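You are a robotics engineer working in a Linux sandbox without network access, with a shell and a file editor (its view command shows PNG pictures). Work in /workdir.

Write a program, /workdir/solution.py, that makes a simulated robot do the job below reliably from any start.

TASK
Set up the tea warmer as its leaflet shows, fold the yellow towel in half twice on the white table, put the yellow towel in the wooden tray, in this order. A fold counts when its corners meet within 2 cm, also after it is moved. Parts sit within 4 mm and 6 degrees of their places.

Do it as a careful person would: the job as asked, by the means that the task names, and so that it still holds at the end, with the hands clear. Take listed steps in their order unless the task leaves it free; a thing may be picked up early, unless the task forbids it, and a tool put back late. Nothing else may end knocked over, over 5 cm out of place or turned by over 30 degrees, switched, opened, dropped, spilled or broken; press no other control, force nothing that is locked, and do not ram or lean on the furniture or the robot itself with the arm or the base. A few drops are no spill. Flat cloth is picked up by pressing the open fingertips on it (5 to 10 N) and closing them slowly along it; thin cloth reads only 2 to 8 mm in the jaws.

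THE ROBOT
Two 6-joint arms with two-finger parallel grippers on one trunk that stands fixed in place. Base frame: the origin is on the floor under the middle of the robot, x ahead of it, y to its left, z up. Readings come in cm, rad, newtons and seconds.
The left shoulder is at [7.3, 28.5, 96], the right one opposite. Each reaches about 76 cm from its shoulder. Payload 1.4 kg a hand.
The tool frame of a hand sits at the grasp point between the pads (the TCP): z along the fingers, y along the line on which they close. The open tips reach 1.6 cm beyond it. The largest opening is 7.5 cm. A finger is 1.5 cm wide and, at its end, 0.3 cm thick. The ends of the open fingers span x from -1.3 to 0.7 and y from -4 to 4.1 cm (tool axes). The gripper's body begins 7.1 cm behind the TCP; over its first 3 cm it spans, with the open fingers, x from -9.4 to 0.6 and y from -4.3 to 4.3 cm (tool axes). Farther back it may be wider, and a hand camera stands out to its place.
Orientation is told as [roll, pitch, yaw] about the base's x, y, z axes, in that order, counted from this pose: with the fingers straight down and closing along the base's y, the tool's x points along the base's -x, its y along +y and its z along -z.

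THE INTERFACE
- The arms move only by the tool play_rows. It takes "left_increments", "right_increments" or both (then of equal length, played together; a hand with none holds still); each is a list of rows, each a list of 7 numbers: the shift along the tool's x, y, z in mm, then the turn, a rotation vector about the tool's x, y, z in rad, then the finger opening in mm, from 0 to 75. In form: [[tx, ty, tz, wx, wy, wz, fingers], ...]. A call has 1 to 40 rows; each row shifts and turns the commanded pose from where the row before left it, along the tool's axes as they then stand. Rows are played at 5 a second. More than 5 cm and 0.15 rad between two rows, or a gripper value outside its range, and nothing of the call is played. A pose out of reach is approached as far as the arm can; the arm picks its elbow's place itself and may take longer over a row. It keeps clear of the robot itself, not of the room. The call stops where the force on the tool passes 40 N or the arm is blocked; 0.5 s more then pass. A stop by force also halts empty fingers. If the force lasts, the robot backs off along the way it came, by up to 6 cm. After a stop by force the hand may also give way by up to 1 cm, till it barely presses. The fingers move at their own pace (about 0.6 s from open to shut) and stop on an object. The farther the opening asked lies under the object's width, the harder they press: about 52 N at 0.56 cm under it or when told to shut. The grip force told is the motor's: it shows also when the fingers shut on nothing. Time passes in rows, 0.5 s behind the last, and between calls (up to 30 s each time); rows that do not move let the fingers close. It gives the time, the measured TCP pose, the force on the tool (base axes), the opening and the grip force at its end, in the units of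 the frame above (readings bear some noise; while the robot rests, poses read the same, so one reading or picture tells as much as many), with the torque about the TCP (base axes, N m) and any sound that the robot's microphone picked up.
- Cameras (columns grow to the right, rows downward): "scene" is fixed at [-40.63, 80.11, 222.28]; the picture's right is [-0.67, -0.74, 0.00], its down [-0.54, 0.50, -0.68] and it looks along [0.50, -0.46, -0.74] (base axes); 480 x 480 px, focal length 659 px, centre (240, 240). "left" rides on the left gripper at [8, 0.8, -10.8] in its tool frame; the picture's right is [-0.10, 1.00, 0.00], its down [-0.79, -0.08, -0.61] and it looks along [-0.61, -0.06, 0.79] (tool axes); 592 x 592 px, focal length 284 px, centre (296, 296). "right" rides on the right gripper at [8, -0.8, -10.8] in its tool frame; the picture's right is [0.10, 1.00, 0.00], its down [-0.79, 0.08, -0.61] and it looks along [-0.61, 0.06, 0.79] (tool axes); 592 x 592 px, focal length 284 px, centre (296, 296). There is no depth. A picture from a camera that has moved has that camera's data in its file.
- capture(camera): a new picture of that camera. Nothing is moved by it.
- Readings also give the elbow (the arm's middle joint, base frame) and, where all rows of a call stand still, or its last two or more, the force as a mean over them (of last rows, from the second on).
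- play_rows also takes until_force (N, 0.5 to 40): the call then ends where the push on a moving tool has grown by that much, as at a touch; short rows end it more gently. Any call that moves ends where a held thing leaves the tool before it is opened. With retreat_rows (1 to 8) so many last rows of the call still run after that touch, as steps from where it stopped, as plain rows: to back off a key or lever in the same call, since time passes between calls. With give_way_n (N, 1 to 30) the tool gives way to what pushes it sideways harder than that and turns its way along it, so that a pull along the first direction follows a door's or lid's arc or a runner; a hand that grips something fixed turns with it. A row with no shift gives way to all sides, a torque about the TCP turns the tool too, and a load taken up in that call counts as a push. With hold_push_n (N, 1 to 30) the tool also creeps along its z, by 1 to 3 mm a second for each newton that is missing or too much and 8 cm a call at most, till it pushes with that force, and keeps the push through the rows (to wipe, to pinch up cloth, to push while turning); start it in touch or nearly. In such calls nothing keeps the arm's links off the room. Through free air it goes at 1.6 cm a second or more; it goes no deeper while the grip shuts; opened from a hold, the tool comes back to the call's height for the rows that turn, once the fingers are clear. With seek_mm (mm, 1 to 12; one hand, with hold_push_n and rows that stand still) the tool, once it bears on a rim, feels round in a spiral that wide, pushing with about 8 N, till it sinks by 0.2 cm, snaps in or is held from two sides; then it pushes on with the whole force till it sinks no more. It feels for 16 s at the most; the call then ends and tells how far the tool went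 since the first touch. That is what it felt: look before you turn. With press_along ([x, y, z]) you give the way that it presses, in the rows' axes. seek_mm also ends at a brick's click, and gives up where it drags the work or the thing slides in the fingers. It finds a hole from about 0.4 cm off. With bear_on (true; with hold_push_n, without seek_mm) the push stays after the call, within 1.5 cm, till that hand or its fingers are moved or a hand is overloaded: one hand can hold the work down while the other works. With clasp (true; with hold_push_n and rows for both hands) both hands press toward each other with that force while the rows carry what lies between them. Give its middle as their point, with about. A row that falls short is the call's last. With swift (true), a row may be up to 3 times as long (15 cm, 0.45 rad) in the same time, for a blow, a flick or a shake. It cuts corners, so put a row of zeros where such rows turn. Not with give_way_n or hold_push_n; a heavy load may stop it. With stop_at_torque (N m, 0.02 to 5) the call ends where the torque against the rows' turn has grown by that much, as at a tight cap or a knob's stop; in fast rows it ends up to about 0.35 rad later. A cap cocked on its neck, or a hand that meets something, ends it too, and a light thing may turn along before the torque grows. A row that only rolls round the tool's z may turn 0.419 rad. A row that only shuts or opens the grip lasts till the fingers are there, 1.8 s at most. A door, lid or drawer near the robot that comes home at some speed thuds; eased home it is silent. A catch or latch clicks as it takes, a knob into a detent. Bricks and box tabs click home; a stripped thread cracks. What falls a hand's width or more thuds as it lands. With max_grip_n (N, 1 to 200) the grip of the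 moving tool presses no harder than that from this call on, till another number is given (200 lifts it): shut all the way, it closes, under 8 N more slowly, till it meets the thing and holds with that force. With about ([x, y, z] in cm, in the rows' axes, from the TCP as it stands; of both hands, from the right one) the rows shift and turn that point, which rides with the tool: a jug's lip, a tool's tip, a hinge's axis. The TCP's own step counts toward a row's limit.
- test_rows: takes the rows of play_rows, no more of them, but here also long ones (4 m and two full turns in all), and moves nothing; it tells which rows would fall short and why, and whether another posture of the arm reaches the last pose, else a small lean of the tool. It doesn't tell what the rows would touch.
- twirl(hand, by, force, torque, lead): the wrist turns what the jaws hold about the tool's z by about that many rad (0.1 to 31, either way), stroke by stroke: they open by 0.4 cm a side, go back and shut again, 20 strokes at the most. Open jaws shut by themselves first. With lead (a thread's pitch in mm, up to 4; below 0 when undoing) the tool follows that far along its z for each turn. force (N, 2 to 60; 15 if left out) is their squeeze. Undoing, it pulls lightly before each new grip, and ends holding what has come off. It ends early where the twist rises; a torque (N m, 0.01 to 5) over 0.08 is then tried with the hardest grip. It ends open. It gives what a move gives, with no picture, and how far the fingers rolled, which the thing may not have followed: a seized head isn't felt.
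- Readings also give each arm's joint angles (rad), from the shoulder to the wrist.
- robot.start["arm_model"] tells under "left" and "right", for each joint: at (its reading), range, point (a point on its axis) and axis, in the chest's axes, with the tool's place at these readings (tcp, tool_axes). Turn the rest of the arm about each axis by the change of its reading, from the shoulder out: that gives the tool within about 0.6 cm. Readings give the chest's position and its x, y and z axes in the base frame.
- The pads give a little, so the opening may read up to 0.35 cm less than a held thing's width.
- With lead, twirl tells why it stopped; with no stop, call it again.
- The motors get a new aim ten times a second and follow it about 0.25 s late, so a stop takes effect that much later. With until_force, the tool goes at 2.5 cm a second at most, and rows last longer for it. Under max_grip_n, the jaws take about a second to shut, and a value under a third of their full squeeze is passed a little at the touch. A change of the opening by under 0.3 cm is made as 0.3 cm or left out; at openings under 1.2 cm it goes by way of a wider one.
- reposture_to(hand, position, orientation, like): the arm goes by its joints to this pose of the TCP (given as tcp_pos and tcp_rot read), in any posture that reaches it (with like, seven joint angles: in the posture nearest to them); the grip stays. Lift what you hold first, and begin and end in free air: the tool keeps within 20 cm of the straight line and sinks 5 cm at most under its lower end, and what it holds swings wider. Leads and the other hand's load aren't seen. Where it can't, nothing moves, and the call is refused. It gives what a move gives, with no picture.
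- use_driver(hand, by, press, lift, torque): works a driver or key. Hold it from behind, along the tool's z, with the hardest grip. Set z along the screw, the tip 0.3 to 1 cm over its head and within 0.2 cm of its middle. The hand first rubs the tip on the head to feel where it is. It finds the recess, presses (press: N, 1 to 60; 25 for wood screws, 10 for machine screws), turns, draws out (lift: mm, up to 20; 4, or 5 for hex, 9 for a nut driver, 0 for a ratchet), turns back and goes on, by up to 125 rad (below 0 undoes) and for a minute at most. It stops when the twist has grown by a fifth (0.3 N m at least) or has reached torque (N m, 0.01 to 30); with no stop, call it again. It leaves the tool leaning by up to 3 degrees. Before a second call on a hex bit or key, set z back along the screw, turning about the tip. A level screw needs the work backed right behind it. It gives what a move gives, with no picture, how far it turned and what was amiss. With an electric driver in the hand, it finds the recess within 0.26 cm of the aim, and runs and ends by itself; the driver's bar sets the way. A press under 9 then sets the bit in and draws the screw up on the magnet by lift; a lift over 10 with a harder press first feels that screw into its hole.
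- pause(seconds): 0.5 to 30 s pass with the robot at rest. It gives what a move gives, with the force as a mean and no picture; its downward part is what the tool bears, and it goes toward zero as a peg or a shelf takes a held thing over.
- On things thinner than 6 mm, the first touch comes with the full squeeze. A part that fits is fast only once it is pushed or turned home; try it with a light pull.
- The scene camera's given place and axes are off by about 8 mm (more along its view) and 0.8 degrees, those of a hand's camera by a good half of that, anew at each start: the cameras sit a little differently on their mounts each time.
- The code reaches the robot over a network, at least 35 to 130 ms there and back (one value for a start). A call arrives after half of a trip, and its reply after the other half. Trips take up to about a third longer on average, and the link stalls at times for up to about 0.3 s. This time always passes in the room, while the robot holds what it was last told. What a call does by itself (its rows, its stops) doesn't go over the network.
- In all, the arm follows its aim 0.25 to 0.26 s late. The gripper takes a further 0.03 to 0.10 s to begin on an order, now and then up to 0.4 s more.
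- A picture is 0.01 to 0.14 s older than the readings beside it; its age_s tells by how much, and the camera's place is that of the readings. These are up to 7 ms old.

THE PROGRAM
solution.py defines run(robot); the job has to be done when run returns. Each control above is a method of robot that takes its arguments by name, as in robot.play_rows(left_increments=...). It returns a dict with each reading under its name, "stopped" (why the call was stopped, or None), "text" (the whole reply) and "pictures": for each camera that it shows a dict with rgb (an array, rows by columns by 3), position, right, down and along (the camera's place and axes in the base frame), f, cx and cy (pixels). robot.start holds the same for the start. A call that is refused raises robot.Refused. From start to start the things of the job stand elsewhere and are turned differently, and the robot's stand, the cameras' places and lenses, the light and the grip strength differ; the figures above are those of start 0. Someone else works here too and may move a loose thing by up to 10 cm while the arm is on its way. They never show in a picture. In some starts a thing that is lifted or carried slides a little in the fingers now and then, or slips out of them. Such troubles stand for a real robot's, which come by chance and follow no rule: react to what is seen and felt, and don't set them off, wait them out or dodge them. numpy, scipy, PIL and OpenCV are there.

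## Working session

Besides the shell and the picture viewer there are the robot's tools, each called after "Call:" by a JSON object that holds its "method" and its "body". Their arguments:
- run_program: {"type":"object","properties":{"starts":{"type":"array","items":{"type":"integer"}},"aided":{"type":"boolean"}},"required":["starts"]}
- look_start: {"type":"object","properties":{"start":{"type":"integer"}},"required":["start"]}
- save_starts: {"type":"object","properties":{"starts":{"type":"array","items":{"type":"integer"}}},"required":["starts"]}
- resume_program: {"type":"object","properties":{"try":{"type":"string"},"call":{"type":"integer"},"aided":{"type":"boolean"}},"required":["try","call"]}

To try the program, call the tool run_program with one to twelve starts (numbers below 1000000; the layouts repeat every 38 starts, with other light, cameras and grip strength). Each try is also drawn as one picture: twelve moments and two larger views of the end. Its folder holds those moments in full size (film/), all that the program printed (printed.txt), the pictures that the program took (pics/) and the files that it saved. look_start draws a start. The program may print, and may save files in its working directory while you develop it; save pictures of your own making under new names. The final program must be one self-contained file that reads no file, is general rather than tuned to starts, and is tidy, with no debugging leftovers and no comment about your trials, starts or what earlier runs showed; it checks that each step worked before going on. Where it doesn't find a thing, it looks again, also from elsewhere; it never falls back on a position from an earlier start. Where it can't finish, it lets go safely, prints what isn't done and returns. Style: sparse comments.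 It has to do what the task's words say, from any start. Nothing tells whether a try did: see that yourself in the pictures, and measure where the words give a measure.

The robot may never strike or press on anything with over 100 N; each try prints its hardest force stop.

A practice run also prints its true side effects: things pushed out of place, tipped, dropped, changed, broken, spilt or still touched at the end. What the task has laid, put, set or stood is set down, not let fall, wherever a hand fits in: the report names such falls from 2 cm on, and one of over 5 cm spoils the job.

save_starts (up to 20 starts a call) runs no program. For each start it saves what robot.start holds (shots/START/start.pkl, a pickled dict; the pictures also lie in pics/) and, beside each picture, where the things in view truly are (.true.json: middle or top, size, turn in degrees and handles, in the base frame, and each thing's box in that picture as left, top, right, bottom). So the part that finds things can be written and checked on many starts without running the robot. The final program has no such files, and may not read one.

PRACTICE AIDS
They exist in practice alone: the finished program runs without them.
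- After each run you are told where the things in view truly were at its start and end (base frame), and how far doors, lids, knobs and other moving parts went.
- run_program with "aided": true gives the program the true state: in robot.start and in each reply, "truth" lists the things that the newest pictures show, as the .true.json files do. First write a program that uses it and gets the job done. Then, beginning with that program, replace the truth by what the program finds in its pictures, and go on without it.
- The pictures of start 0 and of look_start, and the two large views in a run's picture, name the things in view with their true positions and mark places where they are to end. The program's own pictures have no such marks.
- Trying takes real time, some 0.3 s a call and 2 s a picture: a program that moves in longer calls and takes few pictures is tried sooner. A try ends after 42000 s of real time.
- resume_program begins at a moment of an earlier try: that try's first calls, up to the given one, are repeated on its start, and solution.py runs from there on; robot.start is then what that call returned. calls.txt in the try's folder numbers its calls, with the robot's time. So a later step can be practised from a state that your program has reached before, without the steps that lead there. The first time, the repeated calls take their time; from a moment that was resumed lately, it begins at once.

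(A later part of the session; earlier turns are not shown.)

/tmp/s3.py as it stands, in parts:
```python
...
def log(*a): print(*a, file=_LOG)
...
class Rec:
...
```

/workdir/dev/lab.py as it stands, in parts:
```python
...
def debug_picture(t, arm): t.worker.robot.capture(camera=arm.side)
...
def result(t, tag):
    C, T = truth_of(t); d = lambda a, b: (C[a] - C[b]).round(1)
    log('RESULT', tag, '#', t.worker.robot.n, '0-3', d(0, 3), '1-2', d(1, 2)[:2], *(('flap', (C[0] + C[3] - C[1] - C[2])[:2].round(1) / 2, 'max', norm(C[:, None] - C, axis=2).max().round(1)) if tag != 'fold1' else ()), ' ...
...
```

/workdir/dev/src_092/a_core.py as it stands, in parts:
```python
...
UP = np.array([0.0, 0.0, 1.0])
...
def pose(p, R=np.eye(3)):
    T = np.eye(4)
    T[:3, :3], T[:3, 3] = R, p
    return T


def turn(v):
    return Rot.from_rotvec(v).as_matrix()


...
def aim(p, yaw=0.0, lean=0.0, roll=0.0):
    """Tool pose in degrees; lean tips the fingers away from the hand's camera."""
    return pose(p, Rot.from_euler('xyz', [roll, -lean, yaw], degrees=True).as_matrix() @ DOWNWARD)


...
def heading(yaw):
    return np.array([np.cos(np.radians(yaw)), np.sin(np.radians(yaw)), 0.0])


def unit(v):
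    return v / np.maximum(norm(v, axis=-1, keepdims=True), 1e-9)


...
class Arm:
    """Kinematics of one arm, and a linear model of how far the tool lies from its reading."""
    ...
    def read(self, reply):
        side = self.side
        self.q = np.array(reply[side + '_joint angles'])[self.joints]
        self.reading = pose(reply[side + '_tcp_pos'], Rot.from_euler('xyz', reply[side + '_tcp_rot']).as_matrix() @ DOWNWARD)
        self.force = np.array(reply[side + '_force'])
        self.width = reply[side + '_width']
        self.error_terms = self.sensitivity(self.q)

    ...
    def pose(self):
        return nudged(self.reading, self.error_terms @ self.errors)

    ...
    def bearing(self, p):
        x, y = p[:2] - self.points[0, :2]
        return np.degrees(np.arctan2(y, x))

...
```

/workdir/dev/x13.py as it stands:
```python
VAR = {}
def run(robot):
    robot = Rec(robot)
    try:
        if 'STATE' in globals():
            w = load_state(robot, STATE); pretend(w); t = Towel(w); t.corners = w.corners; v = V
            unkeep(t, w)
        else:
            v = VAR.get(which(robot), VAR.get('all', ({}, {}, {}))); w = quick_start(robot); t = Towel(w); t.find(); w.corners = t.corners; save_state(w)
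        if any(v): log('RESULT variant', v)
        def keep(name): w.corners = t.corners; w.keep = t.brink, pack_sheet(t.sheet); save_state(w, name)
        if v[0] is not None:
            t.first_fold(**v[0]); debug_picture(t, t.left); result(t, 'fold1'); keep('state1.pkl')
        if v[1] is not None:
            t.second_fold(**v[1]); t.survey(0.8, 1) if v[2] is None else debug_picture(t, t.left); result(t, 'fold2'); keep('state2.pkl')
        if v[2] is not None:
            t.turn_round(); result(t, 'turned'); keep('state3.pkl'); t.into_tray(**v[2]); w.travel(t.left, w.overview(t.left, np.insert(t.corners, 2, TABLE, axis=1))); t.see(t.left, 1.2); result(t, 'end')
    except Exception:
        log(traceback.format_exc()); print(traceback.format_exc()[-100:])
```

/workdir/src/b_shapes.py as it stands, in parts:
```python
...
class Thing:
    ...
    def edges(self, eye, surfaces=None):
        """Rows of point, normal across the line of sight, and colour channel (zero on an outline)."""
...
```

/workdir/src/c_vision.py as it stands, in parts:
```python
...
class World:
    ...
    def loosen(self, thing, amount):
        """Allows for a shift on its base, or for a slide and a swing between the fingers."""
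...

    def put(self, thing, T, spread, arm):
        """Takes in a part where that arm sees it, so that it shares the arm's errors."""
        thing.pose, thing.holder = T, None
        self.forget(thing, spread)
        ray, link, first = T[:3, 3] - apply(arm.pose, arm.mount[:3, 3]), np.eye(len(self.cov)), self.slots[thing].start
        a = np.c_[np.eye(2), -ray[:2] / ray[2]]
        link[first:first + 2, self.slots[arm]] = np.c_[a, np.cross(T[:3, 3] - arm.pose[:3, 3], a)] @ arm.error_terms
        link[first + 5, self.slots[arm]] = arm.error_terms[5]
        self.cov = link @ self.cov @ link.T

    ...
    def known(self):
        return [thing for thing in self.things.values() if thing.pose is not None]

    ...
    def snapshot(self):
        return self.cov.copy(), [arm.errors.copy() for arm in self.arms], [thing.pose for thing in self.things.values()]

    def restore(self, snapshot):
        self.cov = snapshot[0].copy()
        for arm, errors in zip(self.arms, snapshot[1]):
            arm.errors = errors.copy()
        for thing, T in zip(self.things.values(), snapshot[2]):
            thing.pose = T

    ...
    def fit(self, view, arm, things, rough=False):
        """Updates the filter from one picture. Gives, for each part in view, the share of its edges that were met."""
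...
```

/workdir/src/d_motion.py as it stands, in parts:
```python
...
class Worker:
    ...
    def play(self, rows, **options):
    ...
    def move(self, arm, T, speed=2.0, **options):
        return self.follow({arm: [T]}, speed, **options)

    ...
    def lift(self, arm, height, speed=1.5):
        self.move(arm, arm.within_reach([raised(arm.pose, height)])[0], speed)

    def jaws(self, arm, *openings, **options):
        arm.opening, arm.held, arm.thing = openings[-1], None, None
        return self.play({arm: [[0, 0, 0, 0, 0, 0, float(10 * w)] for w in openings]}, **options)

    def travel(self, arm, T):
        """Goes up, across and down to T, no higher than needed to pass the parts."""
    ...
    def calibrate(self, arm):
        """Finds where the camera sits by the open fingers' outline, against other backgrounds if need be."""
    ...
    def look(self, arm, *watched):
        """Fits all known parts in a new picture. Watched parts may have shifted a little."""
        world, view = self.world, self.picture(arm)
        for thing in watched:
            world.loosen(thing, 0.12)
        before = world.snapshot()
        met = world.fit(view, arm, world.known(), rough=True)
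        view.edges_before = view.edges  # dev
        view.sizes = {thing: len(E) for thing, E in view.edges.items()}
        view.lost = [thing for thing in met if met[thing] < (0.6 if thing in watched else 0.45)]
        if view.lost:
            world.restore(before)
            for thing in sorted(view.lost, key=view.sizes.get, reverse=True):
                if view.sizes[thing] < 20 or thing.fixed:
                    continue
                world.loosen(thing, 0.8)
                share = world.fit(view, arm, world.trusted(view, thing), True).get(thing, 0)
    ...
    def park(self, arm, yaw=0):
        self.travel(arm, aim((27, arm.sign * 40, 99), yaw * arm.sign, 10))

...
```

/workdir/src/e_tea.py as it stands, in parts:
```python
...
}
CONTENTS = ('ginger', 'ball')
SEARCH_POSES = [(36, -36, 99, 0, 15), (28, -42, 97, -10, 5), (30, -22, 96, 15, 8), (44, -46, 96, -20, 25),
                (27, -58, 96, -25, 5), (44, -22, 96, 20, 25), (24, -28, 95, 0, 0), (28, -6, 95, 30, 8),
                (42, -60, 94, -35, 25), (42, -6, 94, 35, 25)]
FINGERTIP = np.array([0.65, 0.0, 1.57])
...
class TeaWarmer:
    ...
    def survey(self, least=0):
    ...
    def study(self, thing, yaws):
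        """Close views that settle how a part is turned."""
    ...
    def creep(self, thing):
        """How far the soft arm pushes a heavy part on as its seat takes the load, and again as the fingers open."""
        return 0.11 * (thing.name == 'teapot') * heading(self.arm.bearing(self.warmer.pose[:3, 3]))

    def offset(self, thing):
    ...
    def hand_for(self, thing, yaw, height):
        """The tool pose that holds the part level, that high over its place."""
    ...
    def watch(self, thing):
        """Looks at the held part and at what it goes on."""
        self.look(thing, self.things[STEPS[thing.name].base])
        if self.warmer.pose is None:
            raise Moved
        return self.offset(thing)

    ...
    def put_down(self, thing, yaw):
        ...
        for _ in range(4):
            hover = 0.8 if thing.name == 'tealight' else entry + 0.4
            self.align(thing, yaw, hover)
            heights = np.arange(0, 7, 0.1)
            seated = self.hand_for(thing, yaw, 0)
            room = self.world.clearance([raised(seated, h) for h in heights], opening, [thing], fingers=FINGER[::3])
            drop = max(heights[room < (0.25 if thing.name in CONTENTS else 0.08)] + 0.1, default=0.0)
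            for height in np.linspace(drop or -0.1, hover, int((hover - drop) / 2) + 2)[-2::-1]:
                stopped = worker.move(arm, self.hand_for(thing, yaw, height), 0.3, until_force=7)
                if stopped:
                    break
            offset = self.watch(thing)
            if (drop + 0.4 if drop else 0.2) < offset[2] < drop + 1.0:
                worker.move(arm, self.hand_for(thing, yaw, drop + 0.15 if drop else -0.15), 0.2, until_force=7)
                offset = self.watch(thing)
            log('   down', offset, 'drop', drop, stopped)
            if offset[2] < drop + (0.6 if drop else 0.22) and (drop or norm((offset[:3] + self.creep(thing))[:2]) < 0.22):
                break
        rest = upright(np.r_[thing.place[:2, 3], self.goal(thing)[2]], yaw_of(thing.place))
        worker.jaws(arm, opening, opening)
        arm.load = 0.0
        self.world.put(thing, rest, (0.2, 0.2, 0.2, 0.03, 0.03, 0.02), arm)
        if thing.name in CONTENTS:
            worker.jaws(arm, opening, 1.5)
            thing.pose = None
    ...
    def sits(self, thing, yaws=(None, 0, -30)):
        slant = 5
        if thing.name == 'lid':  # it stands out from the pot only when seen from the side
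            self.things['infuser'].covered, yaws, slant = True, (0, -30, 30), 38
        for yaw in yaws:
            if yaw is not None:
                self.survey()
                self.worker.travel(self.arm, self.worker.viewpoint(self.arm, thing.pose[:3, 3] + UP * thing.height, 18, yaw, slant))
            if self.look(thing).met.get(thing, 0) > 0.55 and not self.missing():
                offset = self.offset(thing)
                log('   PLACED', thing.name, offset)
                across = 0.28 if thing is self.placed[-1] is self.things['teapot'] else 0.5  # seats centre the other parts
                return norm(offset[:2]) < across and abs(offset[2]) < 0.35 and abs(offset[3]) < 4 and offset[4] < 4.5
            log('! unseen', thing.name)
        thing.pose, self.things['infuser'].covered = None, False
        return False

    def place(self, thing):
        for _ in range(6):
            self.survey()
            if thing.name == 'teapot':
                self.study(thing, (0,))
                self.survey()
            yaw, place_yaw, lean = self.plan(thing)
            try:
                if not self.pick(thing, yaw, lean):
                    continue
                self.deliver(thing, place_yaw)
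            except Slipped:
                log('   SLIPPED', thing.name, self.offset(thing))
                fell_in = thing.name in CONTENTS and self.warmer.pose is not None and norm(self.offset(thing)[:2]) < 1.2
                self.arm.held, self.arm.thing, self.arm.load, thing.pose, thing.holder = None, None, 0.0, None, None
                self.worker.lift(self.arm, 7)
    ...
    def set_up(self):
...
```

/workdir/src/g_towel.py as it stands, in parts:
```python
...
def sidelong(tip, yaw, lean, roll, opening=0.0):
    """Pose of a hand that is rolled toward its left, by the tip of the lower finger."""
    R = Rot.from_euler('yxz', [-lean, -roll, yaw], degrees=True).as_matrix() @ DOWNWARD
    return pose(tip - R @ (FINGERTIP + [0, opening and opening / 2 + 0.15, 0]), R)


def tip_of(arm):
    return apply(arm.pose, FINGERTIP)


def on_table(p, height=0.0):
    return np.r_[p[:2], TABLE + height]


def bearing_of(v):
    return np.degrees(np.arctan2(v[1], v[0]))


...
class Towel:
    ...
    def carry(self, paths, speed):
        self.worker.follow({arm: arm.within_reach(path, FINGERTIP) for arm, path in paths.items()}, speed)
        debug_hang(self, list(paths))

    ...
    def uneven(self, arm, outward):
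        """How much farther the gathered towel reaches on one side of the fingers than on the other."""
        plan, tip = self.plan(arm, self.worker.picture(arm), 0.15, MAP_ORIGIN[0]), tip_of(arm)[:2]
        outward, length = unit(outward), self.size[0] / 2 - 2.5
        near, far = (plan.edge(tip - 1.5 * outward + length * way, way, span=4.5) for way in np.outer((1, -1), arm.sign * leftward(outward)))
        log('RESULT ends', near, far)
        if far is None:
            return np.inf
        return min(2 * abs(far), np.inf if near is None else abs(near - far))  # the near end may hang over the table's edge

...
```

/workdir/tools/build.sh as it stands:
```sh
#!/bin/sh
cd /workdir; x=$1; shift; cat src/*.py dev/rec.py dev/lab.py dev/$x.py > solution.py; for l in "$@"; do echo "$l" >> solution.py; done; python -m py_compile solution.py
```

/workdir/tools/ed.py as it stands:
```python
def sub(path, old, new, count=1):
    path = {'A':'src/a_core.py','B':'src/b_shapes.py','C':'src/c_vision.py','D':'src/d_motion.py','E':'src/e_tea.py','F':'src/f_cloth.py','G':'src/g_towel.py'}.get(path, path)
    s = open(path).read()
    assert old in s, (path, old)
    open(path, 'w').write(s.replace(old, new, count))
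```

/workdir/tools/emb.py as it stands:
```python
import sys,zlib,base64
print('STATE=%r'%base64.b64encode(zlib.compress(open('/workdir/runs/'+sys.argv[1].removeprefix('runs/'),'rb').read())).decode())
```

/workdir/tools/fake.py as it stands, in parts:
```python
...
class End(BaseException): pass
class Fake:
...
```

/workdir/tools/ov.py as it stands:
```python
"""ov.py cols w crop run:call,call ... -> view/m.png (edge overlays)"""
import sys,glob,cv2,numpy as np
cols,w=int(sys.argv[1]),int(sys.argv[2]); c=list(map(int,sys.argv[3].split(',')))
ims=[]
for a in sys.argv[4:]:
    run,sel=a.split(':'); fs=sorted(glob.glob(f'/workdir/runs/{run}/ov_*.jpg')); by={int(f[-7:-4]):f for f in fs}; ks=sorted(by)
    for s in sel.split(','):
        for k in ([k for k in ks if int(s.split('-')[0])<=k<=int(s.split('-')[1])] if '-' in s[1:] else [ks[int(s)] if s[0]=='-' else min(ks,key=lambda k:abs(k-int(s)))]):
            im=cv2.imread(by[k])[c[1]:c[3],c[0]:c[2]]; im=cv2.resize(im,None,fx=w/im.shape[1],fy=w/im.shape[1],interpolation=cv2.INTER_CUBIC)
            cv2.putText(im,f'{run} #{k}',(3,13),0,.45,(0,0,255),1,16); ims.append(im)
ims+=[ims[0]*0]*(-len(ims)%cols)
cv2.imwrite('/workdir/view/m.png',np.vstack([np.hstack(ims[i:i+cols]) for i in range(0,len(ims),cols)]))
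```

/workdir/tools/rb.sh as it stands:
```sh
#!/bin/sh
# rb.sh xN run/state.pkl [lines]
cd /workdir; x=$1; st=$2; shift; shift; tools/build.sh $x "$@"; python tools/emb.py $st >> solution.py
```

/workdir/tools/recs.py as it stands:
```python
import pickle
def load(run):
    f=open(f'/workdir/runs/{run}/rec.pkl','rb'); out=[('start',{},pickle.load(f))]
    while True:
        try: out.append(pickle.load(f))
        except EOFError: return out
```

```bash
cd /workdir && for s in 39 40 46 47 54 69; do echo "== $s"; for st in 'infuser' 'lid'; do sed -n "/== step $st/,/TRUTH/p" runs/093_start$s/dev.txt | grep -E "plan|hover|down|PLACED|TRUTH" | sed 's/  */ /g; s/\[ /[/g; s/drop 0.0//; s/TRUTH.*teapo/T/; s/the force on.*/F/; s/ginge[^|]*|//; s/ball[^|]*|//; s/PLACED [a-z]*/P/; s/None//; s/hover/h/; s/plan [a-z]* [0-9.]*//' | tr '\n' ';'; echo; done; done
```

```text
== 39
  [20. 10. 15.] ; h [-0.09 -0.12 6.93 0. 0.41]; h [0.03 -0. 6.34 0. 0.22]; down [-0.02 -0.05 0.88 0. 0.23] drop 0.8 ; P [-0.12 0.08 0.11 0. 0.17];T:0.0,0.1,-0.0 y0 |  infus:-0.1,0.1,0.0;
  [-20. 0. 15.] ; h [0.26 0.04 2.01 0. 0.49]; h [0.14 0.03 1.19 0. 0.59]; h [0.12 0.01 1.12 0. 0.8 ]; h [0.15 0. 1.05 0. 0.9 ]; h [0.02 -0.04 1.24 0. 0.29]; down [0.03 -0.09 0.12 0. 0.44]  ; P [0.01 -0.02 0.03 0. 0.74];T:0.0,0.1,-0.0 y0 |  infus:-0.2,0.0,0.0 |  lid:-0.3,0.0,0.1;
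== 40
  [90. 10. 20.] ; h [-0. -0.07 6.62 0. 0.42]; h [-0.01 -0. 6.18 0. 0.18]; down [-0.1 0.07 0.96 0. 0.29] drop 0.8 ; P [-0.09 0.08 0.04 0. 0.33];T:0.0,-0.2,-0.0 y0 |  infus:-0.1,-0.1,0.0;
  [-20. 0. 15.] ; h [-0.05 -0.1 1.71 0. 0.48]; h [0.26 0.16 1.4 0. 0.35]; h [0.11 0.18 0.94 0. 0.76]; h [0.04 -0.09 1.17 0. 0.43]; down [0.05 -0.05 0.09 0. 0.53]  ; P [0.11 -0.03 0.05 0. 0.94];T:0.0,-0.2,-0.0 y0 |  infus:-0.2,-0.1,0.0 |  lid:-0.4,-0.1,0.1;
== 46
  [50. 0. 30.] ; h [0.02 0.22 6.93 0. 0.26]; h [-0.06 0. 6. 0. 0.19]; down [0.23 -0.04 0.75 0. 0.78] drop 0.1 ; h [-0.42 0.06 5.67 0. 1.04]; h [-0.06 0.08 6.01 0. 0.84]; h [0.04 0.08 6.01 0. 0.27]; down [0.21 -0.1 0.75 0. 0.68] drop 0.1 ; h [-0.32 -0.02 5.63 0. 1.2 ]; h [0.02 0.01 6.11 0. 0.11]; down [0.21 -0.09 0.74 0. 0.68] drop 0.1 ; h [-0.36 -0.07 5.57 0. 1.78]; h [-0.08 0.11 6. 0. 0.52]; h [-0.08 0.11 6. 0. 0.55]; h [-0.08 0.11 6. 0. 0.58]; h [-0.07 0.11 6. 0. 0.59]; down [0.2 -0.04 0.74 0. 0.51] drop 0.2 ; P [-0. 0.01 0.07 0. 0.37];T:-0.2,-0.0,-0.0 y-1 |  infus:-0.1,0.0,0.0;
  [-20. 0. 25.] ; h [0.03 -0.02 1.63 0. 0.16]; h [0.13 0. 1.05 0. 0.28]; h [0.04 0.06 1.08 0. 0.22]; down [-0.4 -0.27 0.78 0. 4.73]  ; h [-0.08 0.02 1.95 0. 0.77]; h [-0.04 0.07 1.34 0. 0.72]; down [0.66 0.08 1.13 0. 3.25]  ; h [0.19 0.04 1.23 0. 0.73]; h [0.12 0.05 1.33 0. 0.41]; h [0.12 0.11 1.3 0. 0.25]; h [0.2 0.05 1.29 0. 0.5 ]; h [0.22 0.07 1.27 0. 0.67]; down [0.27 0.07 1.14 0. 1.74]  ; h [0.25 0.09 1.22 0. 1.11]; h [0.24 0.1 1.19 0. 0.9 ]; h [0.47 0.31 0.48 0. 8.49]; h [0.49 0.33 0.46 0. 9.07]; h [0.43 0.32 0.53 0. 8.36]; down [0.44 0.12 1.55 0. 10. ]  ; P [-0.07 0.01 -0.26 0. 0.71];T:-0.2,-0.1,-0.0 y-1 |  infus:-0.5,0.0,0.0 |  lid:-0.5,0.0,0.1;
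== 47
  [-50. 0. 5.] ; h [0.04 -0.04 7.53 0. 0.48]; h [0.09 0.18 6.21 0. 0.39]; h [-0.03 0.06 5.99 0. 0.37]; down [-0.22 -0.09 0.86 0. 0.2 ] drop 0.6 ; P [-0.45 0.04 0.14 0. 0.15];T:-0.3,-0.1,-0.0 y1 |  infus:-0.5,0.0,0.0;
  [-20. 0. 15.] ; h [0.03 -0.01 1.97 0. 0.56]; h [0.07 0.09 1.12 0. 0.49]; h [-0.05 -0.06 1.19 0. 0.31]; down [0.08 -0.04 0.05 0. 0.29]  ; P [0.08 -0.01 -0.02 0. 0.77];T:-0.3,-0.1,-0.0 y1 |  infus:-0.5,0.0,0.0 |  lid:-0.5,-0.1,0.1;
== 54
  [60. 0. 25.] ;  [60. 0. 25.] ;  [50. 0. 30.] ; h [0.12 0.1 7.27 0. 0.45]; h [0.03 -0.01 6.31 0. 0.15]; down [-0. -0.08 0.91 0. 0.16] drop 0.7000000000000001 ; P [-0.16 -0.27 0.08 0. 0.34];T:-0.2,-0.2,-0.0 y1 |  infus:-0.3,-0.4,0.0;
  [-20. 0. 15.] ;  [-20. 0. 20.] ;  [-20. 0. 20.] ; h [0.05 -0.01 2.05 0. 0.36]; h [0.06 -0.12 0.96 0. 0.11]; h [0.07 -0.07 1.48 0. 0.83]; h [0.1 -0.09 1.38 0. 1.61]; h [0.05 0.06 1.1 0. 0.45]; down [0.05 -0.01 0.19 0. 0.88]  ; P [-0.02 0.02 0.11 0. 0.56];T:-0.2,-0.2,-0.0 y1 |  infus:-0.2,-0.4,0.0 |  lid:-0.1,-0.3,0.1;
== 69
  [-50. 10. 5.] ; h [-0.18 -0.01 6.72 0. 0.71]; h [-0. 0.02 6.13 0. 0.06]; down [-0.06 -0.1 0.76 0. 0.4 ] drop 0.6 ; P [-0.16 -0.01 0.21 0. 0.08];T:0.0,-0.1,-0.0 y0 |  infus:-0.1,-0.1,0.0;
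  [-10. 10. 15.] ; h [0.13 -0.07 2.04 0. 0.23]; h [0.21 0.06 1.47 0. 0.45]; h [-0.05 -0.02 1.02 0. 0.23]; down [-0.04 -0.02 0.14 0. 0.28]  ; P [0.14 0.07 0.06 0. 0.14];T:0.0,-0.1,-0.0 y0 |  infus:-0.2,-0.2,0.0 |  lid:-0.3,-0.2,0.1;
```

```bash
cd /workdir && python tools/ov.py 4 380 130,40,460,385 093_start41:205,209,221,225,237,241,265,349 093_start52:129,132,134 093_start39:-1
```

```text
(no output)
```

View /workdir/view/m.png

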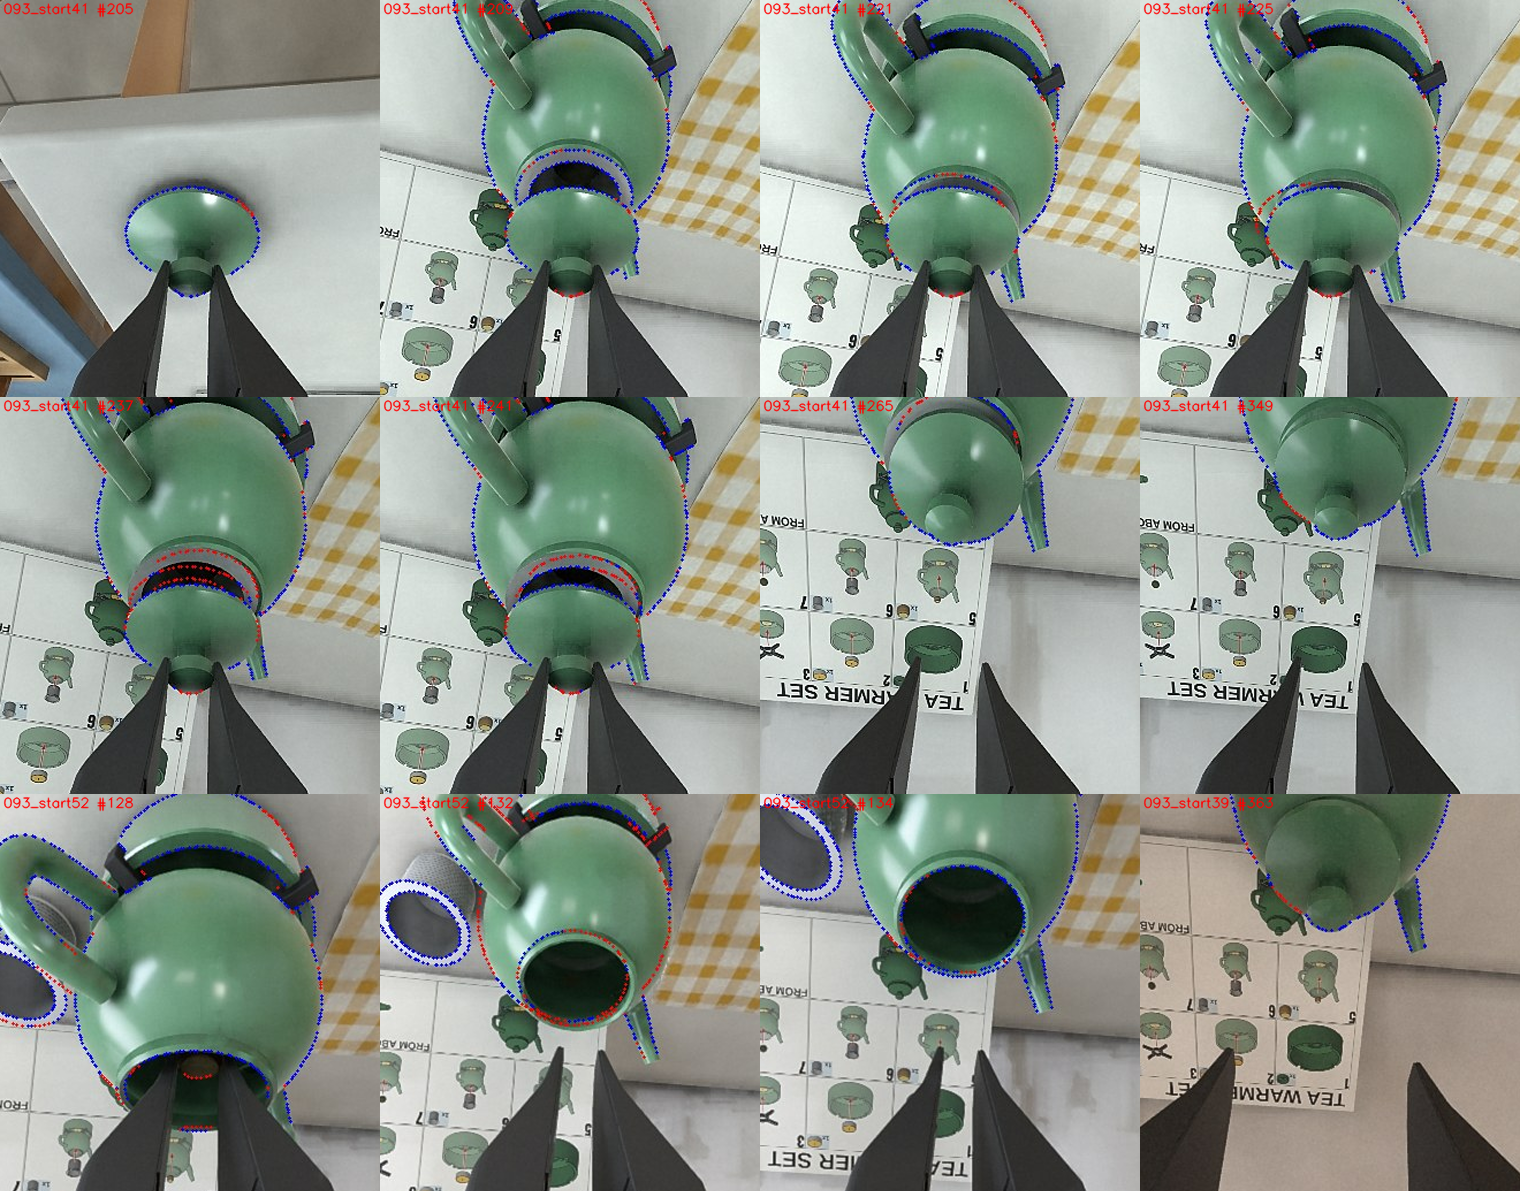

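```bash
cd /workdir && sed -n '/== step ginger/,/Traceback/p' runs/093_start52/dev.txt | grep -vE "^  #[0-9]+ (test)" | sed "s/capture {'camera': 'right'}.*//; s/  */ /g" | cut -c1-120 | tail -42 | tr '\n' ';' | sed 's/; #\([0-9]*\) ;/\n#\1/g'
```

```text
 met warme:1.00/9 ball:1.00/49 ginge:0.88/24 ; #114 t125 r n4 [ 39.13 -37.97 78.41] [ -0. -22. -11.] F [0.3, 0.7, 0.3] w 2.0 12.8 1.2s
#115 met warme:1.00/9 ball:1.00/45 ginge:0.88/24 ; #116 t129 r n17 [ 58.99 -34.68 93.47] [ -0. -22. -1.] F [-2.1, 0.7, -0.9] w 2.0 13.6 3.3s; travel right [ 58.79 -34.67 92.77] 0 height 92.8 miss [-0.18 0.2 -0.16]
#117 met warme:0.81/85 grate:0.60/10 teapo:0.85/245 ginge:0.86/22 infus:1.00/129 ; #118 t130 r n1 [ 59.1 -34.42 92.77] [ -0. -22. -1.] F [3.1, -1.3, 0.4] w 2.0 13.4 0.7s
#119 met warme:0.85/93 grate:0.78/9 teapo:0.88/256 ginge:0.86/22 infus:1.00/134 ; hover [ 0.04 -0.24 9.53 0. 2.64]; #120 t132 r n2 [ 58.84 -34.01 91.69] [ -0. -22. -0.] F [3.9, -0.5, 0.6] w 2.0 13.6 1.1s; #121 t133 r n4 [ 58.98 -34.11 92.02] [ -0. -22. -0.] F [0.9, -0.3, 0.9] w 2.0 13.5 1.1s
#122 met warme:0.84/92 grate:0.80/10 teapo:0.85/258 ginge:0.86/22 infus:1.00/138 ; hover [0.12 0.41 8.98 0. 2.78]; #123 t135 r n4 [ 58.82 -34.4 91.45] [ -1. -22. -1.] F [2.5, 0.5, 0.2] w 2.0 13.7 1.3s; #124 t136 r n4 [ 58.87 -34.61 91.77] [ -0. -22. -1.] F [2.0, 0.0, 1.0] w 2.0 12.9 1.1s
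#125 met warme:0.82/94 grate:0.73/11 teapo:0.85/271 ginge:0.86/22 infus:1.00/135 ; hover [0.06 0.04 8.76 0. 3.1 ]; #126 t140 r n7 [ 58.85 -34.57 89.94] [ -0. -22. -1.] F [1.2, 0.6, -0.4] w 2.0 13.6 {'until_force': 7} 3.1s; #127 t142 r n7 [ 58.84 -34.68 88.01] [ -0. -23. -1.] F [3.2, -0.2, 0.7] w 2.0 13.1 {'until_force': 7} 1.6s
#128 met warme:0.83/103 grate:0.69/16 teapo:0.82/276 infus:0.92/114 lost ['ginger']; down [0.1 0. 4.99 0. 2.84] drop 5.0 None; #129 t144 r n2 [ 58.86 -34.58 88.05] [ -0. -23. -1.] F [-1.1, 0.3, -0.9] w 2.68 0.0 1.1s; #130 t145 r n2 [ 58.87 -34.62 88.13] [ 0. -23. -1.] F [-0.2, 0.6, -0.8] w 1.52 0.0 0.8s; #131 t147 r n8 [ 59.15 -34.02 95.73] [ -0. -23. -0.] F [-1.3, 0.0, 0.5] w 1.52 0.0 1.2s
#132 wide infuser 0.26 1.0; wide warmer 0.31 0.81; met warme:0.84/68 teapo:0.32/284 infus:1.00/123 lost ['grate'];! unseen teapot; #133 t149 r n5 [ 60.06 -34.45 96.39] [ 0. -32. -1.] F [-3.5, -0.9, -2.0] w 1.52 0.1 1.1s; travel right [ 60.15 -33.93 96.07] 0 height 96.1 miss [0.13 0.75 0.45]
#134 wide infuser 0.26 1.0; met warme:0.70/10 teapo:0.89/247 infus:1.00/148 ; PLACED teapot [-0.75 -0.54 0.01 0.18 0.33];Traceback (most recent call last):;
```

```bash
cd /workdir && cat tools/fake.py | head -50
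```

```text
"""Offline replay of a recorded try through the code in src (exec this; then Fake(run))."""
import sys,glob,os,cv2,numpy as np,pickle
sys.path.insert(0,'/workdir/tools')
from recs import load
os.makedirs('/tmp/fake',exist_ok=True); os.chdir('/tmp/fake')
for _f in sorted(glob.glob('/workdir/src/*.py'))+['/workdir/dev/rec.py','/workdir/dev/lab.py','/workdir/dev/x13.py']: exec(compile(open(_f).read(),_f,'exec'))
class End(BaseException): pass
class Fake:
    class Refused(Exception): pass
    def __init__(s,run,upto=10**9):
        s.rec=load(run); s.start=s.rec[0][2]; s.i=0; s.upto=upto
        files=sorted(glob.glob(f'/workdir/runs/{run}/pics/*.png')); caps=[i for i,r in enumerate(s.rec) if r[0]=='capture']; s.files=dict(zip(caps,files[-len(caps):]))
    def __getattr__(s,name):
        def call(**k):
            s.i+=1
            if s.i>min(s.upto,len(s.rec)-1) or s.rec[s.i][0]!=name: raise End((s.i,name))
            r=s.rec[s.i][2]
            if name=='capture': r['pictures'][k['camera']]['rgb']=cv2.imread(s.files[s.i])[...,::-1].copy()
            return r
        return call
```

```bash
cd /workdir && cat > /tmp/p2.py <<'EOF'
exec(open('tools/ed.py').read())
sub('D', '''        view.edges_before = view.edges  # dev
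''', '''        if sum(met[thing] < 0.45 and len(E) > 20 for thing, E in view.edges.items()) > 1:
            log('     doubt', {t.name: round(m, 2) for t, m in met.items()})
            world.restore(before)
            world.doubt(arm)
            before = world.snapshot()
            met = world.fit(view, arm, world.known(), rough=True)
        view.edges_before = view.edges  # dev
''')
sub('C', '''    def put(self, thing, T, spread, arm):''', '''    def doubt(self, arm):
        """Allows for the hand lying much farther from its reading than the model tells."""
        local = slice(self.slots[arm].stop - 6, self.slots[arm].stop)
        self.cov[local, local] += np.diag((5 * Arm.SPREAD[-6:]) ** 2)

    def put(self, thing, T, spread, arm):''')
sub('D', '''        for thing in watched:
            world.loosen(thing, 0.12)''', '''        for thing in watched:
            world.loosen(thing, 0.12 * (not thing.fixed))''')
sub('E', '''            if thing.name == 'teapot':
                self.study(thing, (0,))
                self.survey()
''', '''            if thing.name == 'teapot':
                self.study(thing, (0,))
                self.survey()
            self.things['infuser'].fixed = thing.name == 'lid'  # the lid will hide most of it
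''')
sub('G', '''        if far is None:
            return np.inf
        return min(2 * abs(far), np.inf if near is None else abs(near - far))  # the near end may hang over the table's edge''',
'''        ends = [2 * end for end in (near, far) if end is not None]  # one may be hidden, or hang over the table's edge
        return min(map(abs, ends + ([near - far] if len(ends) == 2 else [])), default=0.0)''')
sub('E', "return 0.11 * (thing.name == 'teapot') * heading(self.arm.bearing(self.warmer.pose[:3, 3]))", "return 0.09 * (thing.name == 'teapot') * heading(self.arm.bearing(self.warmer.pose[:3, 3]) - 35)")
EOF
python /tmp/p2.py; cat > /tmp/t1.py <<'EOF'
exec(open('/workdir/tools/fake.py').read())
import sys
r=Rec(Fake(sys.argv[1])); w=Worker(r); tea=TeaWarmer(w)
try:
    for a in w.arms: w.calibrate(a)
    w.park(w.left); tea.set_up()
except End as e: print('end',e)
except Failed as e: print(e)
EOF
cp src/e_tea.py /tmp/e_new.py; sed -i 's/return 0.09 \* (thing.name == .teapot.) \* heading(self.arm.bearing(self.warmer.pose\[:3, 3\]) - 35)/return 0.11 * (thing.name == "teapot") * heading(self.arm.bearing(self.warmer.pose[:3, 3]))/' src/e_tea.py; python /tmp/t1.py 093_start52; grep -vE "^  #[0-9]+ t" /tmp/fake/dev.txt | tail -9 | cut -c1-150;  python /tmp/t1.py 093_start41; sed -n '/== step lid/,$p' /tmp/fake/dev.txt | grep -E "hover|down|doubt|wide" | head -20; cp /tmp/e_new.py src/e_tea.py; grep -c . /tmp/fake/dev.txt
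```

```text
end (133, 'test_rows')
     met warme:0.83/103 grate:0.69/16 teapo:0.82/276 infus:0.92/114 lost ['ginger']
   down [0.1  0.   4.99 0.   2.84] drop 5.0 None
  #132 capture {'camera': 'right'} 0.0s
     doubt {'warmer': np.float64(0.31), 'grate': np.float64(0.0), 'teapot': np.float64(0.88), 'infuser': np.float64(0.26)}
     met warme:0.86/84 grate:0.78/9 teapo:0.89/272 infus:1.00/123  
   PLACED teapot [-0.08 -0.16  0.01  1.07  0.34]
TRUTH teali:0.0,0.0,0.0 | grate:-0.1,0.0,-0.0 y0 | teapo:-0.1,-0.1,-0.0 y0 | ginge:-3.4,0.1,0.0 t180
== step infuser
   plan infuser 7.47 [40.  0. 45.] 
end (217, 'capture')
   hover [-0.02 -0.09  1.58  0.    0.34]
   hover [ 0.06 -0.04  1.25  0.    0.19]
   down [-0.03 -0.07  1.15  0.    0.13] drop 0.0 None
413
```

```bash
cd /workdir && cat > /tmp/t2.py <<'EOF'
exec(open('/workdir/tools/fake.py').read())
import sys
F=Fake(sys.argv[1]); r=Rec(F); w=Worker(r); tea=TeaWarmer(w)
TeaWarmer.creep=lambda s,thing: 0.11 * (thing.name == "teapot") * heading(s.arm.bearing(s.warmer.pose[:3, 3]))
_pd=TeaWarmer.put_down
def pd(s,thing,yaw):
    if thing.name!='lid': return _pd(s,thing,yaw)
    for _ in range(int(sys.argv[2])):
        name,k,rep=F.rec[F.i+1]
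        if name=='capture':
            o=s.watch(thing); print(r.n,o,'inf',(s.things['infuser'].pose-s.things['teapot'].pose)[:3,3],'inhand',thing.pose[:3,3],'tool',s.arm.pose[:3,3])
        else: w.play({s.arm:[[0]*7]})
    raise End('done')
TeaWarmer.put_down=pd
try:
    for a in w.arms: w.calibrate(a)
    w.park(w.left); tea.set_up()
except End as e: print('end',e)
EOF
python /tmp/t2.py 093_start41 48 & (cd /tmp; sleep 1; python /tmp/t2.py 093_start46 34 > /tmp/o46.txt); wait; cat /tmp/o46.txt; grep -h "RESULT ends" runs/093*/dev.txt | awk '{printf "%.1f/%.1f ", $3, $4; if (NR%2==0) printf "| "}'
```

```text
207 [-18.47 -29.67 -12.15   0.     0.23] inf [-0.06  0.07  3.07] inhand [ 1.2  -0.03  3.91] tool [ 35.33 -44.08  79.6 ]
209 [ 0.02 -0.14  2.9   0.    0.2 ] inf [-0.06  0.07  3.08] inhand [ 1.19 -0.03  3.94] tool [ 53.81 -14.57  94.67]
211 [-0.02 -0.09  1.58  0.    0.34] inf [-0.07  0.06  3.08] inhand [ 1.18 -0.02  3.95] tool [ 53.79 -14.52  93.37]
213 [ 0.06 -0.04  1.25  0.    0.19] inf [-0.07  0.06  3.08] inhand [ 1.16 -0.02  3.98] tool [ 53.84 -14.48  93.06]
215 [-0.03 -0.07  1.15  0.    0.13] inf [-0.07  0.06  3.08] inhand [ 1.17 -0.02  3.96] tool [ 53.74 -14.52  92.94]
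218 [ 0.01 -0.15  1.48  0.    0.42] inf [-0.08  0.05  3.08] inhand [ 1.16 -0.02  3.97] tool [ 53.78 -14.62  93.27]
221 [ 0.07 -0.4   0.93  0.    0.43] inf [-0.08  0.05  3.08] inhand [ 1.11 -0.01  4.06] tool [ 53.78 -14.85  92.8 ]
223 [-0.01 -0.41  0.65  0.    0.6 ] inf [-0.08  0.05  3.08] inhand [ 1.15 -0.01  4.  ] tool [ 53.71 -14.9   92.47]
225 [ 0.12 -0.38  0.52  0.    0.31] inf [-0.08  0.05  3.08] inhand [ 1.19 -0.01  4.05] tool [ 53.82 -14.88  92.4 ]
227 [ 0.21 -0.67  0.39  0.    1.67] inf [-0.08  0.06  3.08] inhand [ 1.28 -0.03  3.97] tool [ 54.06 -15.15  92.22]
230 [ 0.48 -1.09  1.03  0.    0.86] inf [-0.07  0.05  3.08] inhand [ 1.28 -0.03  3.96] tool [ 54.17 -15.54  92.84]
234 [ 0.82 -0.19  1.41  0.    0.83] inf [-0.07  0.05  3.08] inhand [ 1.36 -0.05  3.84] tool [ 54.67 -14.66  93.14]
237 [ 1.11 -0.12  1.19  0.    0.86] inf [-0.07  0.04  3.07] inhand [ 1.3  -0.06  3.93] tool [ 54.78 -14.57  92.97]
239 [ 1.25 -0.07  0.7   0.    1.44] inf [-0.07  0.04  3.07] inhand [ 1.29 -0.07  3.96] tool [ 54.86 -14.55  92.5 ]
241 [ 1.32 -0.09  0.63  0.    2.02] inf [-0.07  0.04  3.07] inhand [ 1.26 -0.07  4.02] tool [ 54.87 -14.62  92.47]
243 [ 0.83 -0.11  0.74  0.    0.6 ] inf [-0.06  0.04  3.07] inhand [ 1.26 -0.07  4.01] tool [ 54.49 -14.59  92.59]
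247 [0.69 0.14 1.22 0.   0.74] inf [-0.06  0.04  3.07] inhand [ 1.29 -0.06  3.94] tool [ 54.38 -14.35  93.01]
249 [0.82 0.18 0.76 0.   1.3 ] inf [-0.06  0.04  3.07] inhand [ 1.31 -0.05  3.91] tool [ 54.49 -14.35  92.52]
251 [0.79 0.18 0.77 0.   1.36] inf [-0.06  0.03  3.07] inhand [ 1.31 -0.05  3.9 ] tool [ 54.48 -14.34  92.52]
253 [0.75 0.16 0.84 0.   0.57] inf [-0.05  0.03  3.07] inhand [ 1.31 -0.04  3.91] tool [ 54.56 -14.33  92.6 ]
end done
256 [-17.41 -28.61 -12.37   0.     0.13] inf [ 0.07 -0.01  3.06] inhand [ 1.37 -0.05  3.8 ] tool [ 41.44 -57.69  79.32]
258 [ 0.02 -0.01  3.14  0.    0.64] inf [ 0.07 -0.01  3.07] inhand [ 1.37 -0.05  3.81] tool [ 58.82 -29.16  94.84]
260 [ 0.02 -0.01  1.64  0.    0.21] inf [ 0.06 -0.01  3.07] inhand [ 1.37 -0.04  3.81] tool [ 58.87 -29.17  93.34]
262 [-0.02  0.01  1.05  0.    0.35] inf [ 0.05 -0.01  3.07] inhand [ 1.36 -0.04  3.85] tool [ 58.8  -29.15  92.78]
264 [-0.1   0.07  1.07  0.    0.16] inf [ 0.05 -0.01  3.07] inhand [ 1.35 -0.03  3.85] tool [ 58.7  -29.12  92.81]
266 [-0.02  0.05  0.33  0.    0.26] inf [ 0.06 -0.01  3.07] inhand [ 1.36 -0.03  3.82] tool [ 58.8  -29.15  92.03]
268 [-0.03 -0.05  0.11  0.    0.25] inf [ 0.06 -0.01  3.07] inhand [ 1.37 -0.03  3.82] tool [ 58.79 -29.23  91.81]
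270 [0.3  0.31 1.29 0.   3.69] inf [ 0.06 -0.01  3.07] inhand [ 1.35 -0.03  3.85] tool [ 59.22 -29.1   93.01]
274 [0.31 0.35 0.76 0.   4.7 ] inf [ 0.06 -0.01  3.07] inhand [ 1.33 -0.04  3.87] tool [ 59.25 -29.13  92.5 ]
276 [1.12 0.42 0.38 0.   4.66] inf [-0.47 -0.02  3.07] inhand [ 1.32 -0.03  3.88] tool [ 59.68 -29.02  92.09]
278 [0.44 0.36 0.77 0.   4.27] inf [-0.06 -0.02  3.07] inhand [ 1.34 -0.03  3.87] tool [ 59.33 -29.12  92.5 ]
281 [0.32 0.39 0.83 0.   4.14] inf [-0.02 -0.02  3.07] inhand [ 1.33 -0.03  3.86] tool [ 59.23 -29.07  92.56]
283 [0.32 0.37 0.81 0.   4.02] inf [-0.01 -0.01  3.08] inhand [ 1.34 -0.04  3.85] tool [ 59.27 -29.07  92.54]
286 [0.33 0.36 0.8  0.   3.95] inf [-0.01 -0.01  3.08] inhand [ 1.34 -0.03  3.85] tool [ 59.27 -29.08  92.53]
end done
0.3/0.1 -0.2/0.1 | -0.2/-0.2 0.0/0.1 | 0.1/0.1 -0.2/0.3 | 0.2/0.1 -0.1/0.2 | 0.0/-0.2 -0.3/0.0 | 0.1/-0.0 -0.1/0.0 | 0.0/-0.1 0.0/0.0 | 0.0/-0.3 -0.0/0.0 | 0.3/-0.0 0.0/0.0 | 0.2/-0.5 -0.1/-3.4 | -0.0/0.1 0.1/0.4 | 0.1/0.3 -0.1/0.2 | 0.1/-0.3 -0.1/0.4 | 0.1/-0.1 0.0/0.2 | 0.0/0.3 -0.1/0.1 | 0.0/0.1 0.3/-0.1 | 
```

```bash
cd /workdir && cat > /tmp/p3.py <<'EOF'
exec(open('tools/ed.py').read())
sub('E', '''        """How far the soft arm pushes a heavy part on as its seat takes the load, and again as the fingers open."""
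        return 0.09 * (thing.name == 'teapot') * heading(self.arm.bearing(self.warmer.pose[:3, 3]) - 35)
''', '''        return turn(UP * np.radians(self.arm.bearing(self.warmer.pose[:3, 3]))) @ CREEP.get(thing.name, np.zeros(3))
''')
sub('E', '''CONTENTS = ('ginger', 'ball')
''', '''CONTENTS = ('ginger', 'ball')
# How far the soft arm shifts a part, outward and to the left, as its seat takes the load, and again as the fingers open.
CREEP = {'teapot': (0.075, -0.05, 0.0), 'infuser': (-0.06, 0.0, 0.0)}
''')
sub('E', '''                stopped = worker.move(arm, self.hand_for(thing, yaw, height), 0.3, until_force=7)
                if stopped:
                    break
            offset = self.watch(thing)
''', '''                stopped = worker.move(arm, self.hand_for(thing, yaw, height), 0.3, until_force=7)
                offset = self.watch(thing)
                if stopped:
                    break
''')
sub('E', "drop + (0.6 if drop else 0.22)", "drop + (0.75 if drop else 0.22)")
sub('E', "is self.things['teapot'] else 0.5  #", "is self.things['teapot'] else 0.6  #")
EOF
python /tmp/p3.py; python tools/pm.py 4 380 50,0,550,400 093_start43:364,408 093_start53:342,389 093_start47:353,396 093_start39:316,359 093_start69:330,379 093_start61:336,382
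```

```text
(no output)
```

View /workdir/view/m.png

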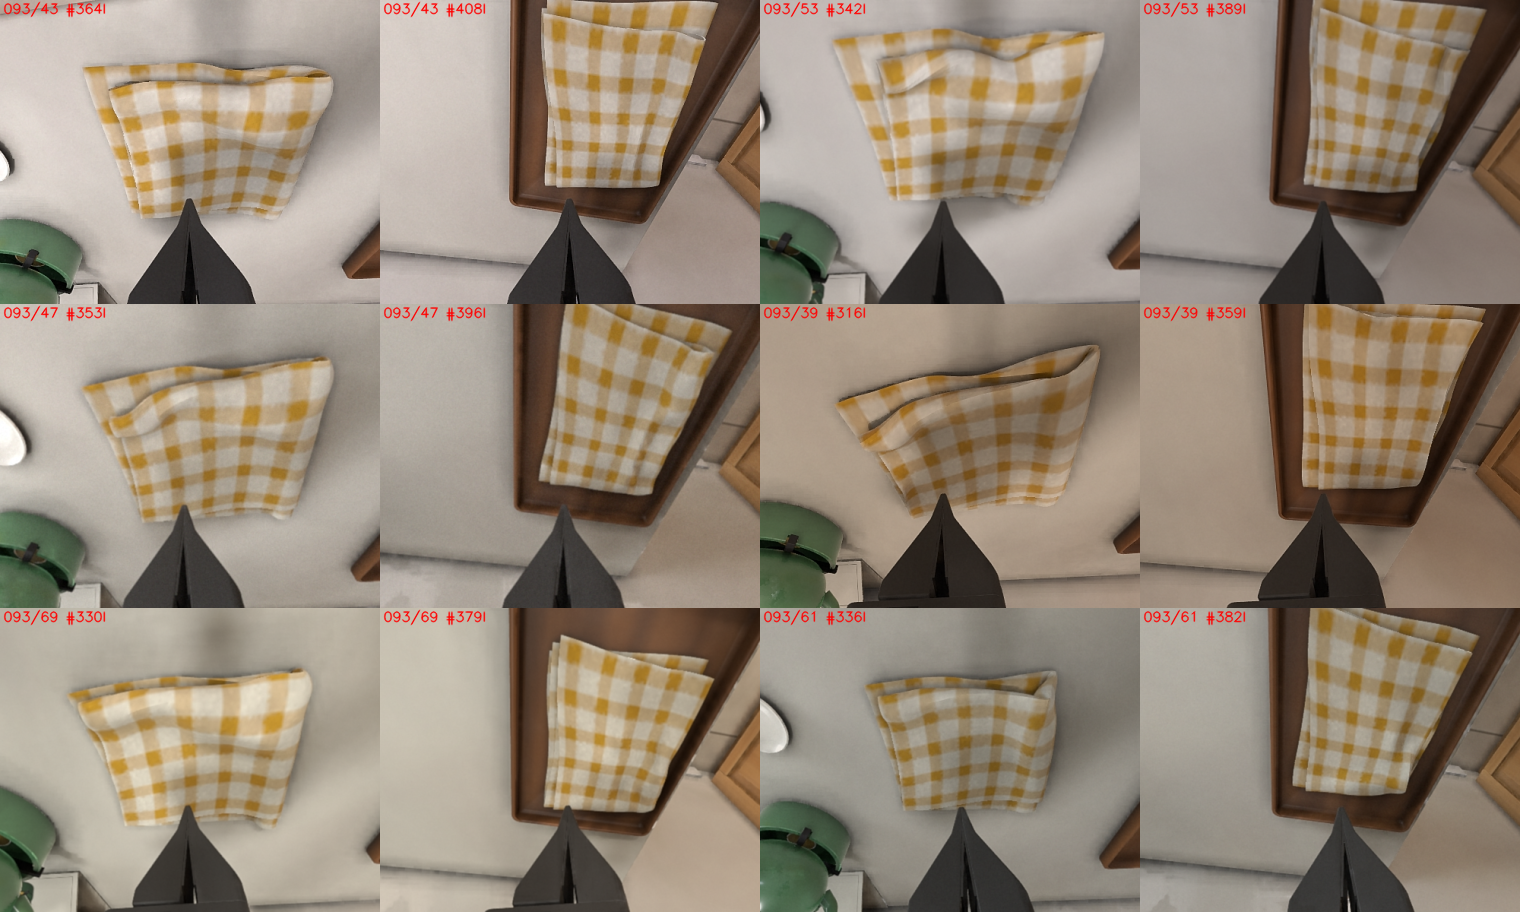

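```bash
cd /workdir && cat dev/x15.py; grep STATE runs/092_start13/dev.txt runs/093_start47/dev.txt; cat > /tmp/v.txt <<'EOF'
V='''
C=t.corners; fw=unit(C[1]+C[2]-C[0]-C[3]); ac=unit(C[1]-C[2]); yaw=bearing_of(fw)+90
def hand(p,z,roll=0,lean=15): return sidelong(on_table(p,z),yaw,lean,roll)
def top(tag):
    L.opening=0.
    T=aim(0,0,0); R0=aim(0,0,-5)[:3,:3]; c=on_table(C[:2].mean(0)+[2,0],21)
    w.travel(L,pose(c-R0@L.mount[:3,3],R0)); debug_picture(t,L); result(t,tag)
top('start')
p=C[0]+1.2*fw-1.5*ac
w.travel(L,hand(p,7)); w.move(L,hand(p,1.2),0.6); w.jaws(L,0,0,0); log('RESULT',tip_of(L),L.force); w.lift(L,6)
top('pat peak')
p=C[1]-8*fw-8*ac
t.carry({L:[hand(p,6,20),hand(p,1.8,20),hand(C[1]+0.5*fw,1.6,20),hand(C[1]+fw+ac,6,20)]},1.0)
top('diag')
p=C[1]-3*fw-7*ac
t.carry({L:[hand(p,6,20),hand(p,1.5,20),hand(C[1]-3*fw+ac,1.4,20),hand(C[1]-3*fw+2*ac,6,20)]},1.0)
top('across')
'''
EOF
tools/rb.sh x15 runs/092_start13/state2.pkl "$(cat /tmp/v.txt)"
```

```text
def run(robot):
    robot = Rec(robot)
    try:
        w = load_state(robot, STATE); pretend(w); t = Towel(w); t.corners = w.corners
        unkeep(t, w)
        L, R = w.arms; arm = L
        def keep(name): w.corners = t.corners; w.keep = t.brink, pack_sheet(t.sheet); save_state(w, name)
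        def look(tag):
            t.survey(.8, 1); result(t, tag); log('RESULT   ', truth_of(t)[0].ravel().round(1))
        g = dict(globals(), **locals()); exec(V, g)
    except Exception:
        log(traceback.format_exc()); print(traceback.format_exc()[-100:])
runs/092_start13/dev.txt:STATE state0.pkl call 214
runs/092_start13/dev.txt:STATE state1.pkl call 291
runs/092_start13/dev.txt:STATE state2.pkl call 320
runs/092_start13/dev.txt:STATE state3.pkl call 363
runs/093_start47/dev.txt:STATE state0.pkl call 239
runs/093_start47/dev.txt:STATE state1.pkl call 316
runs/093_start47/dev.txt:STATE state2.pkl call 353
runs/093_start47/dev.txt:STATE state3.pkl call 396
runs/093_start47/dev.txt:STATE state4.pkl call 401
```

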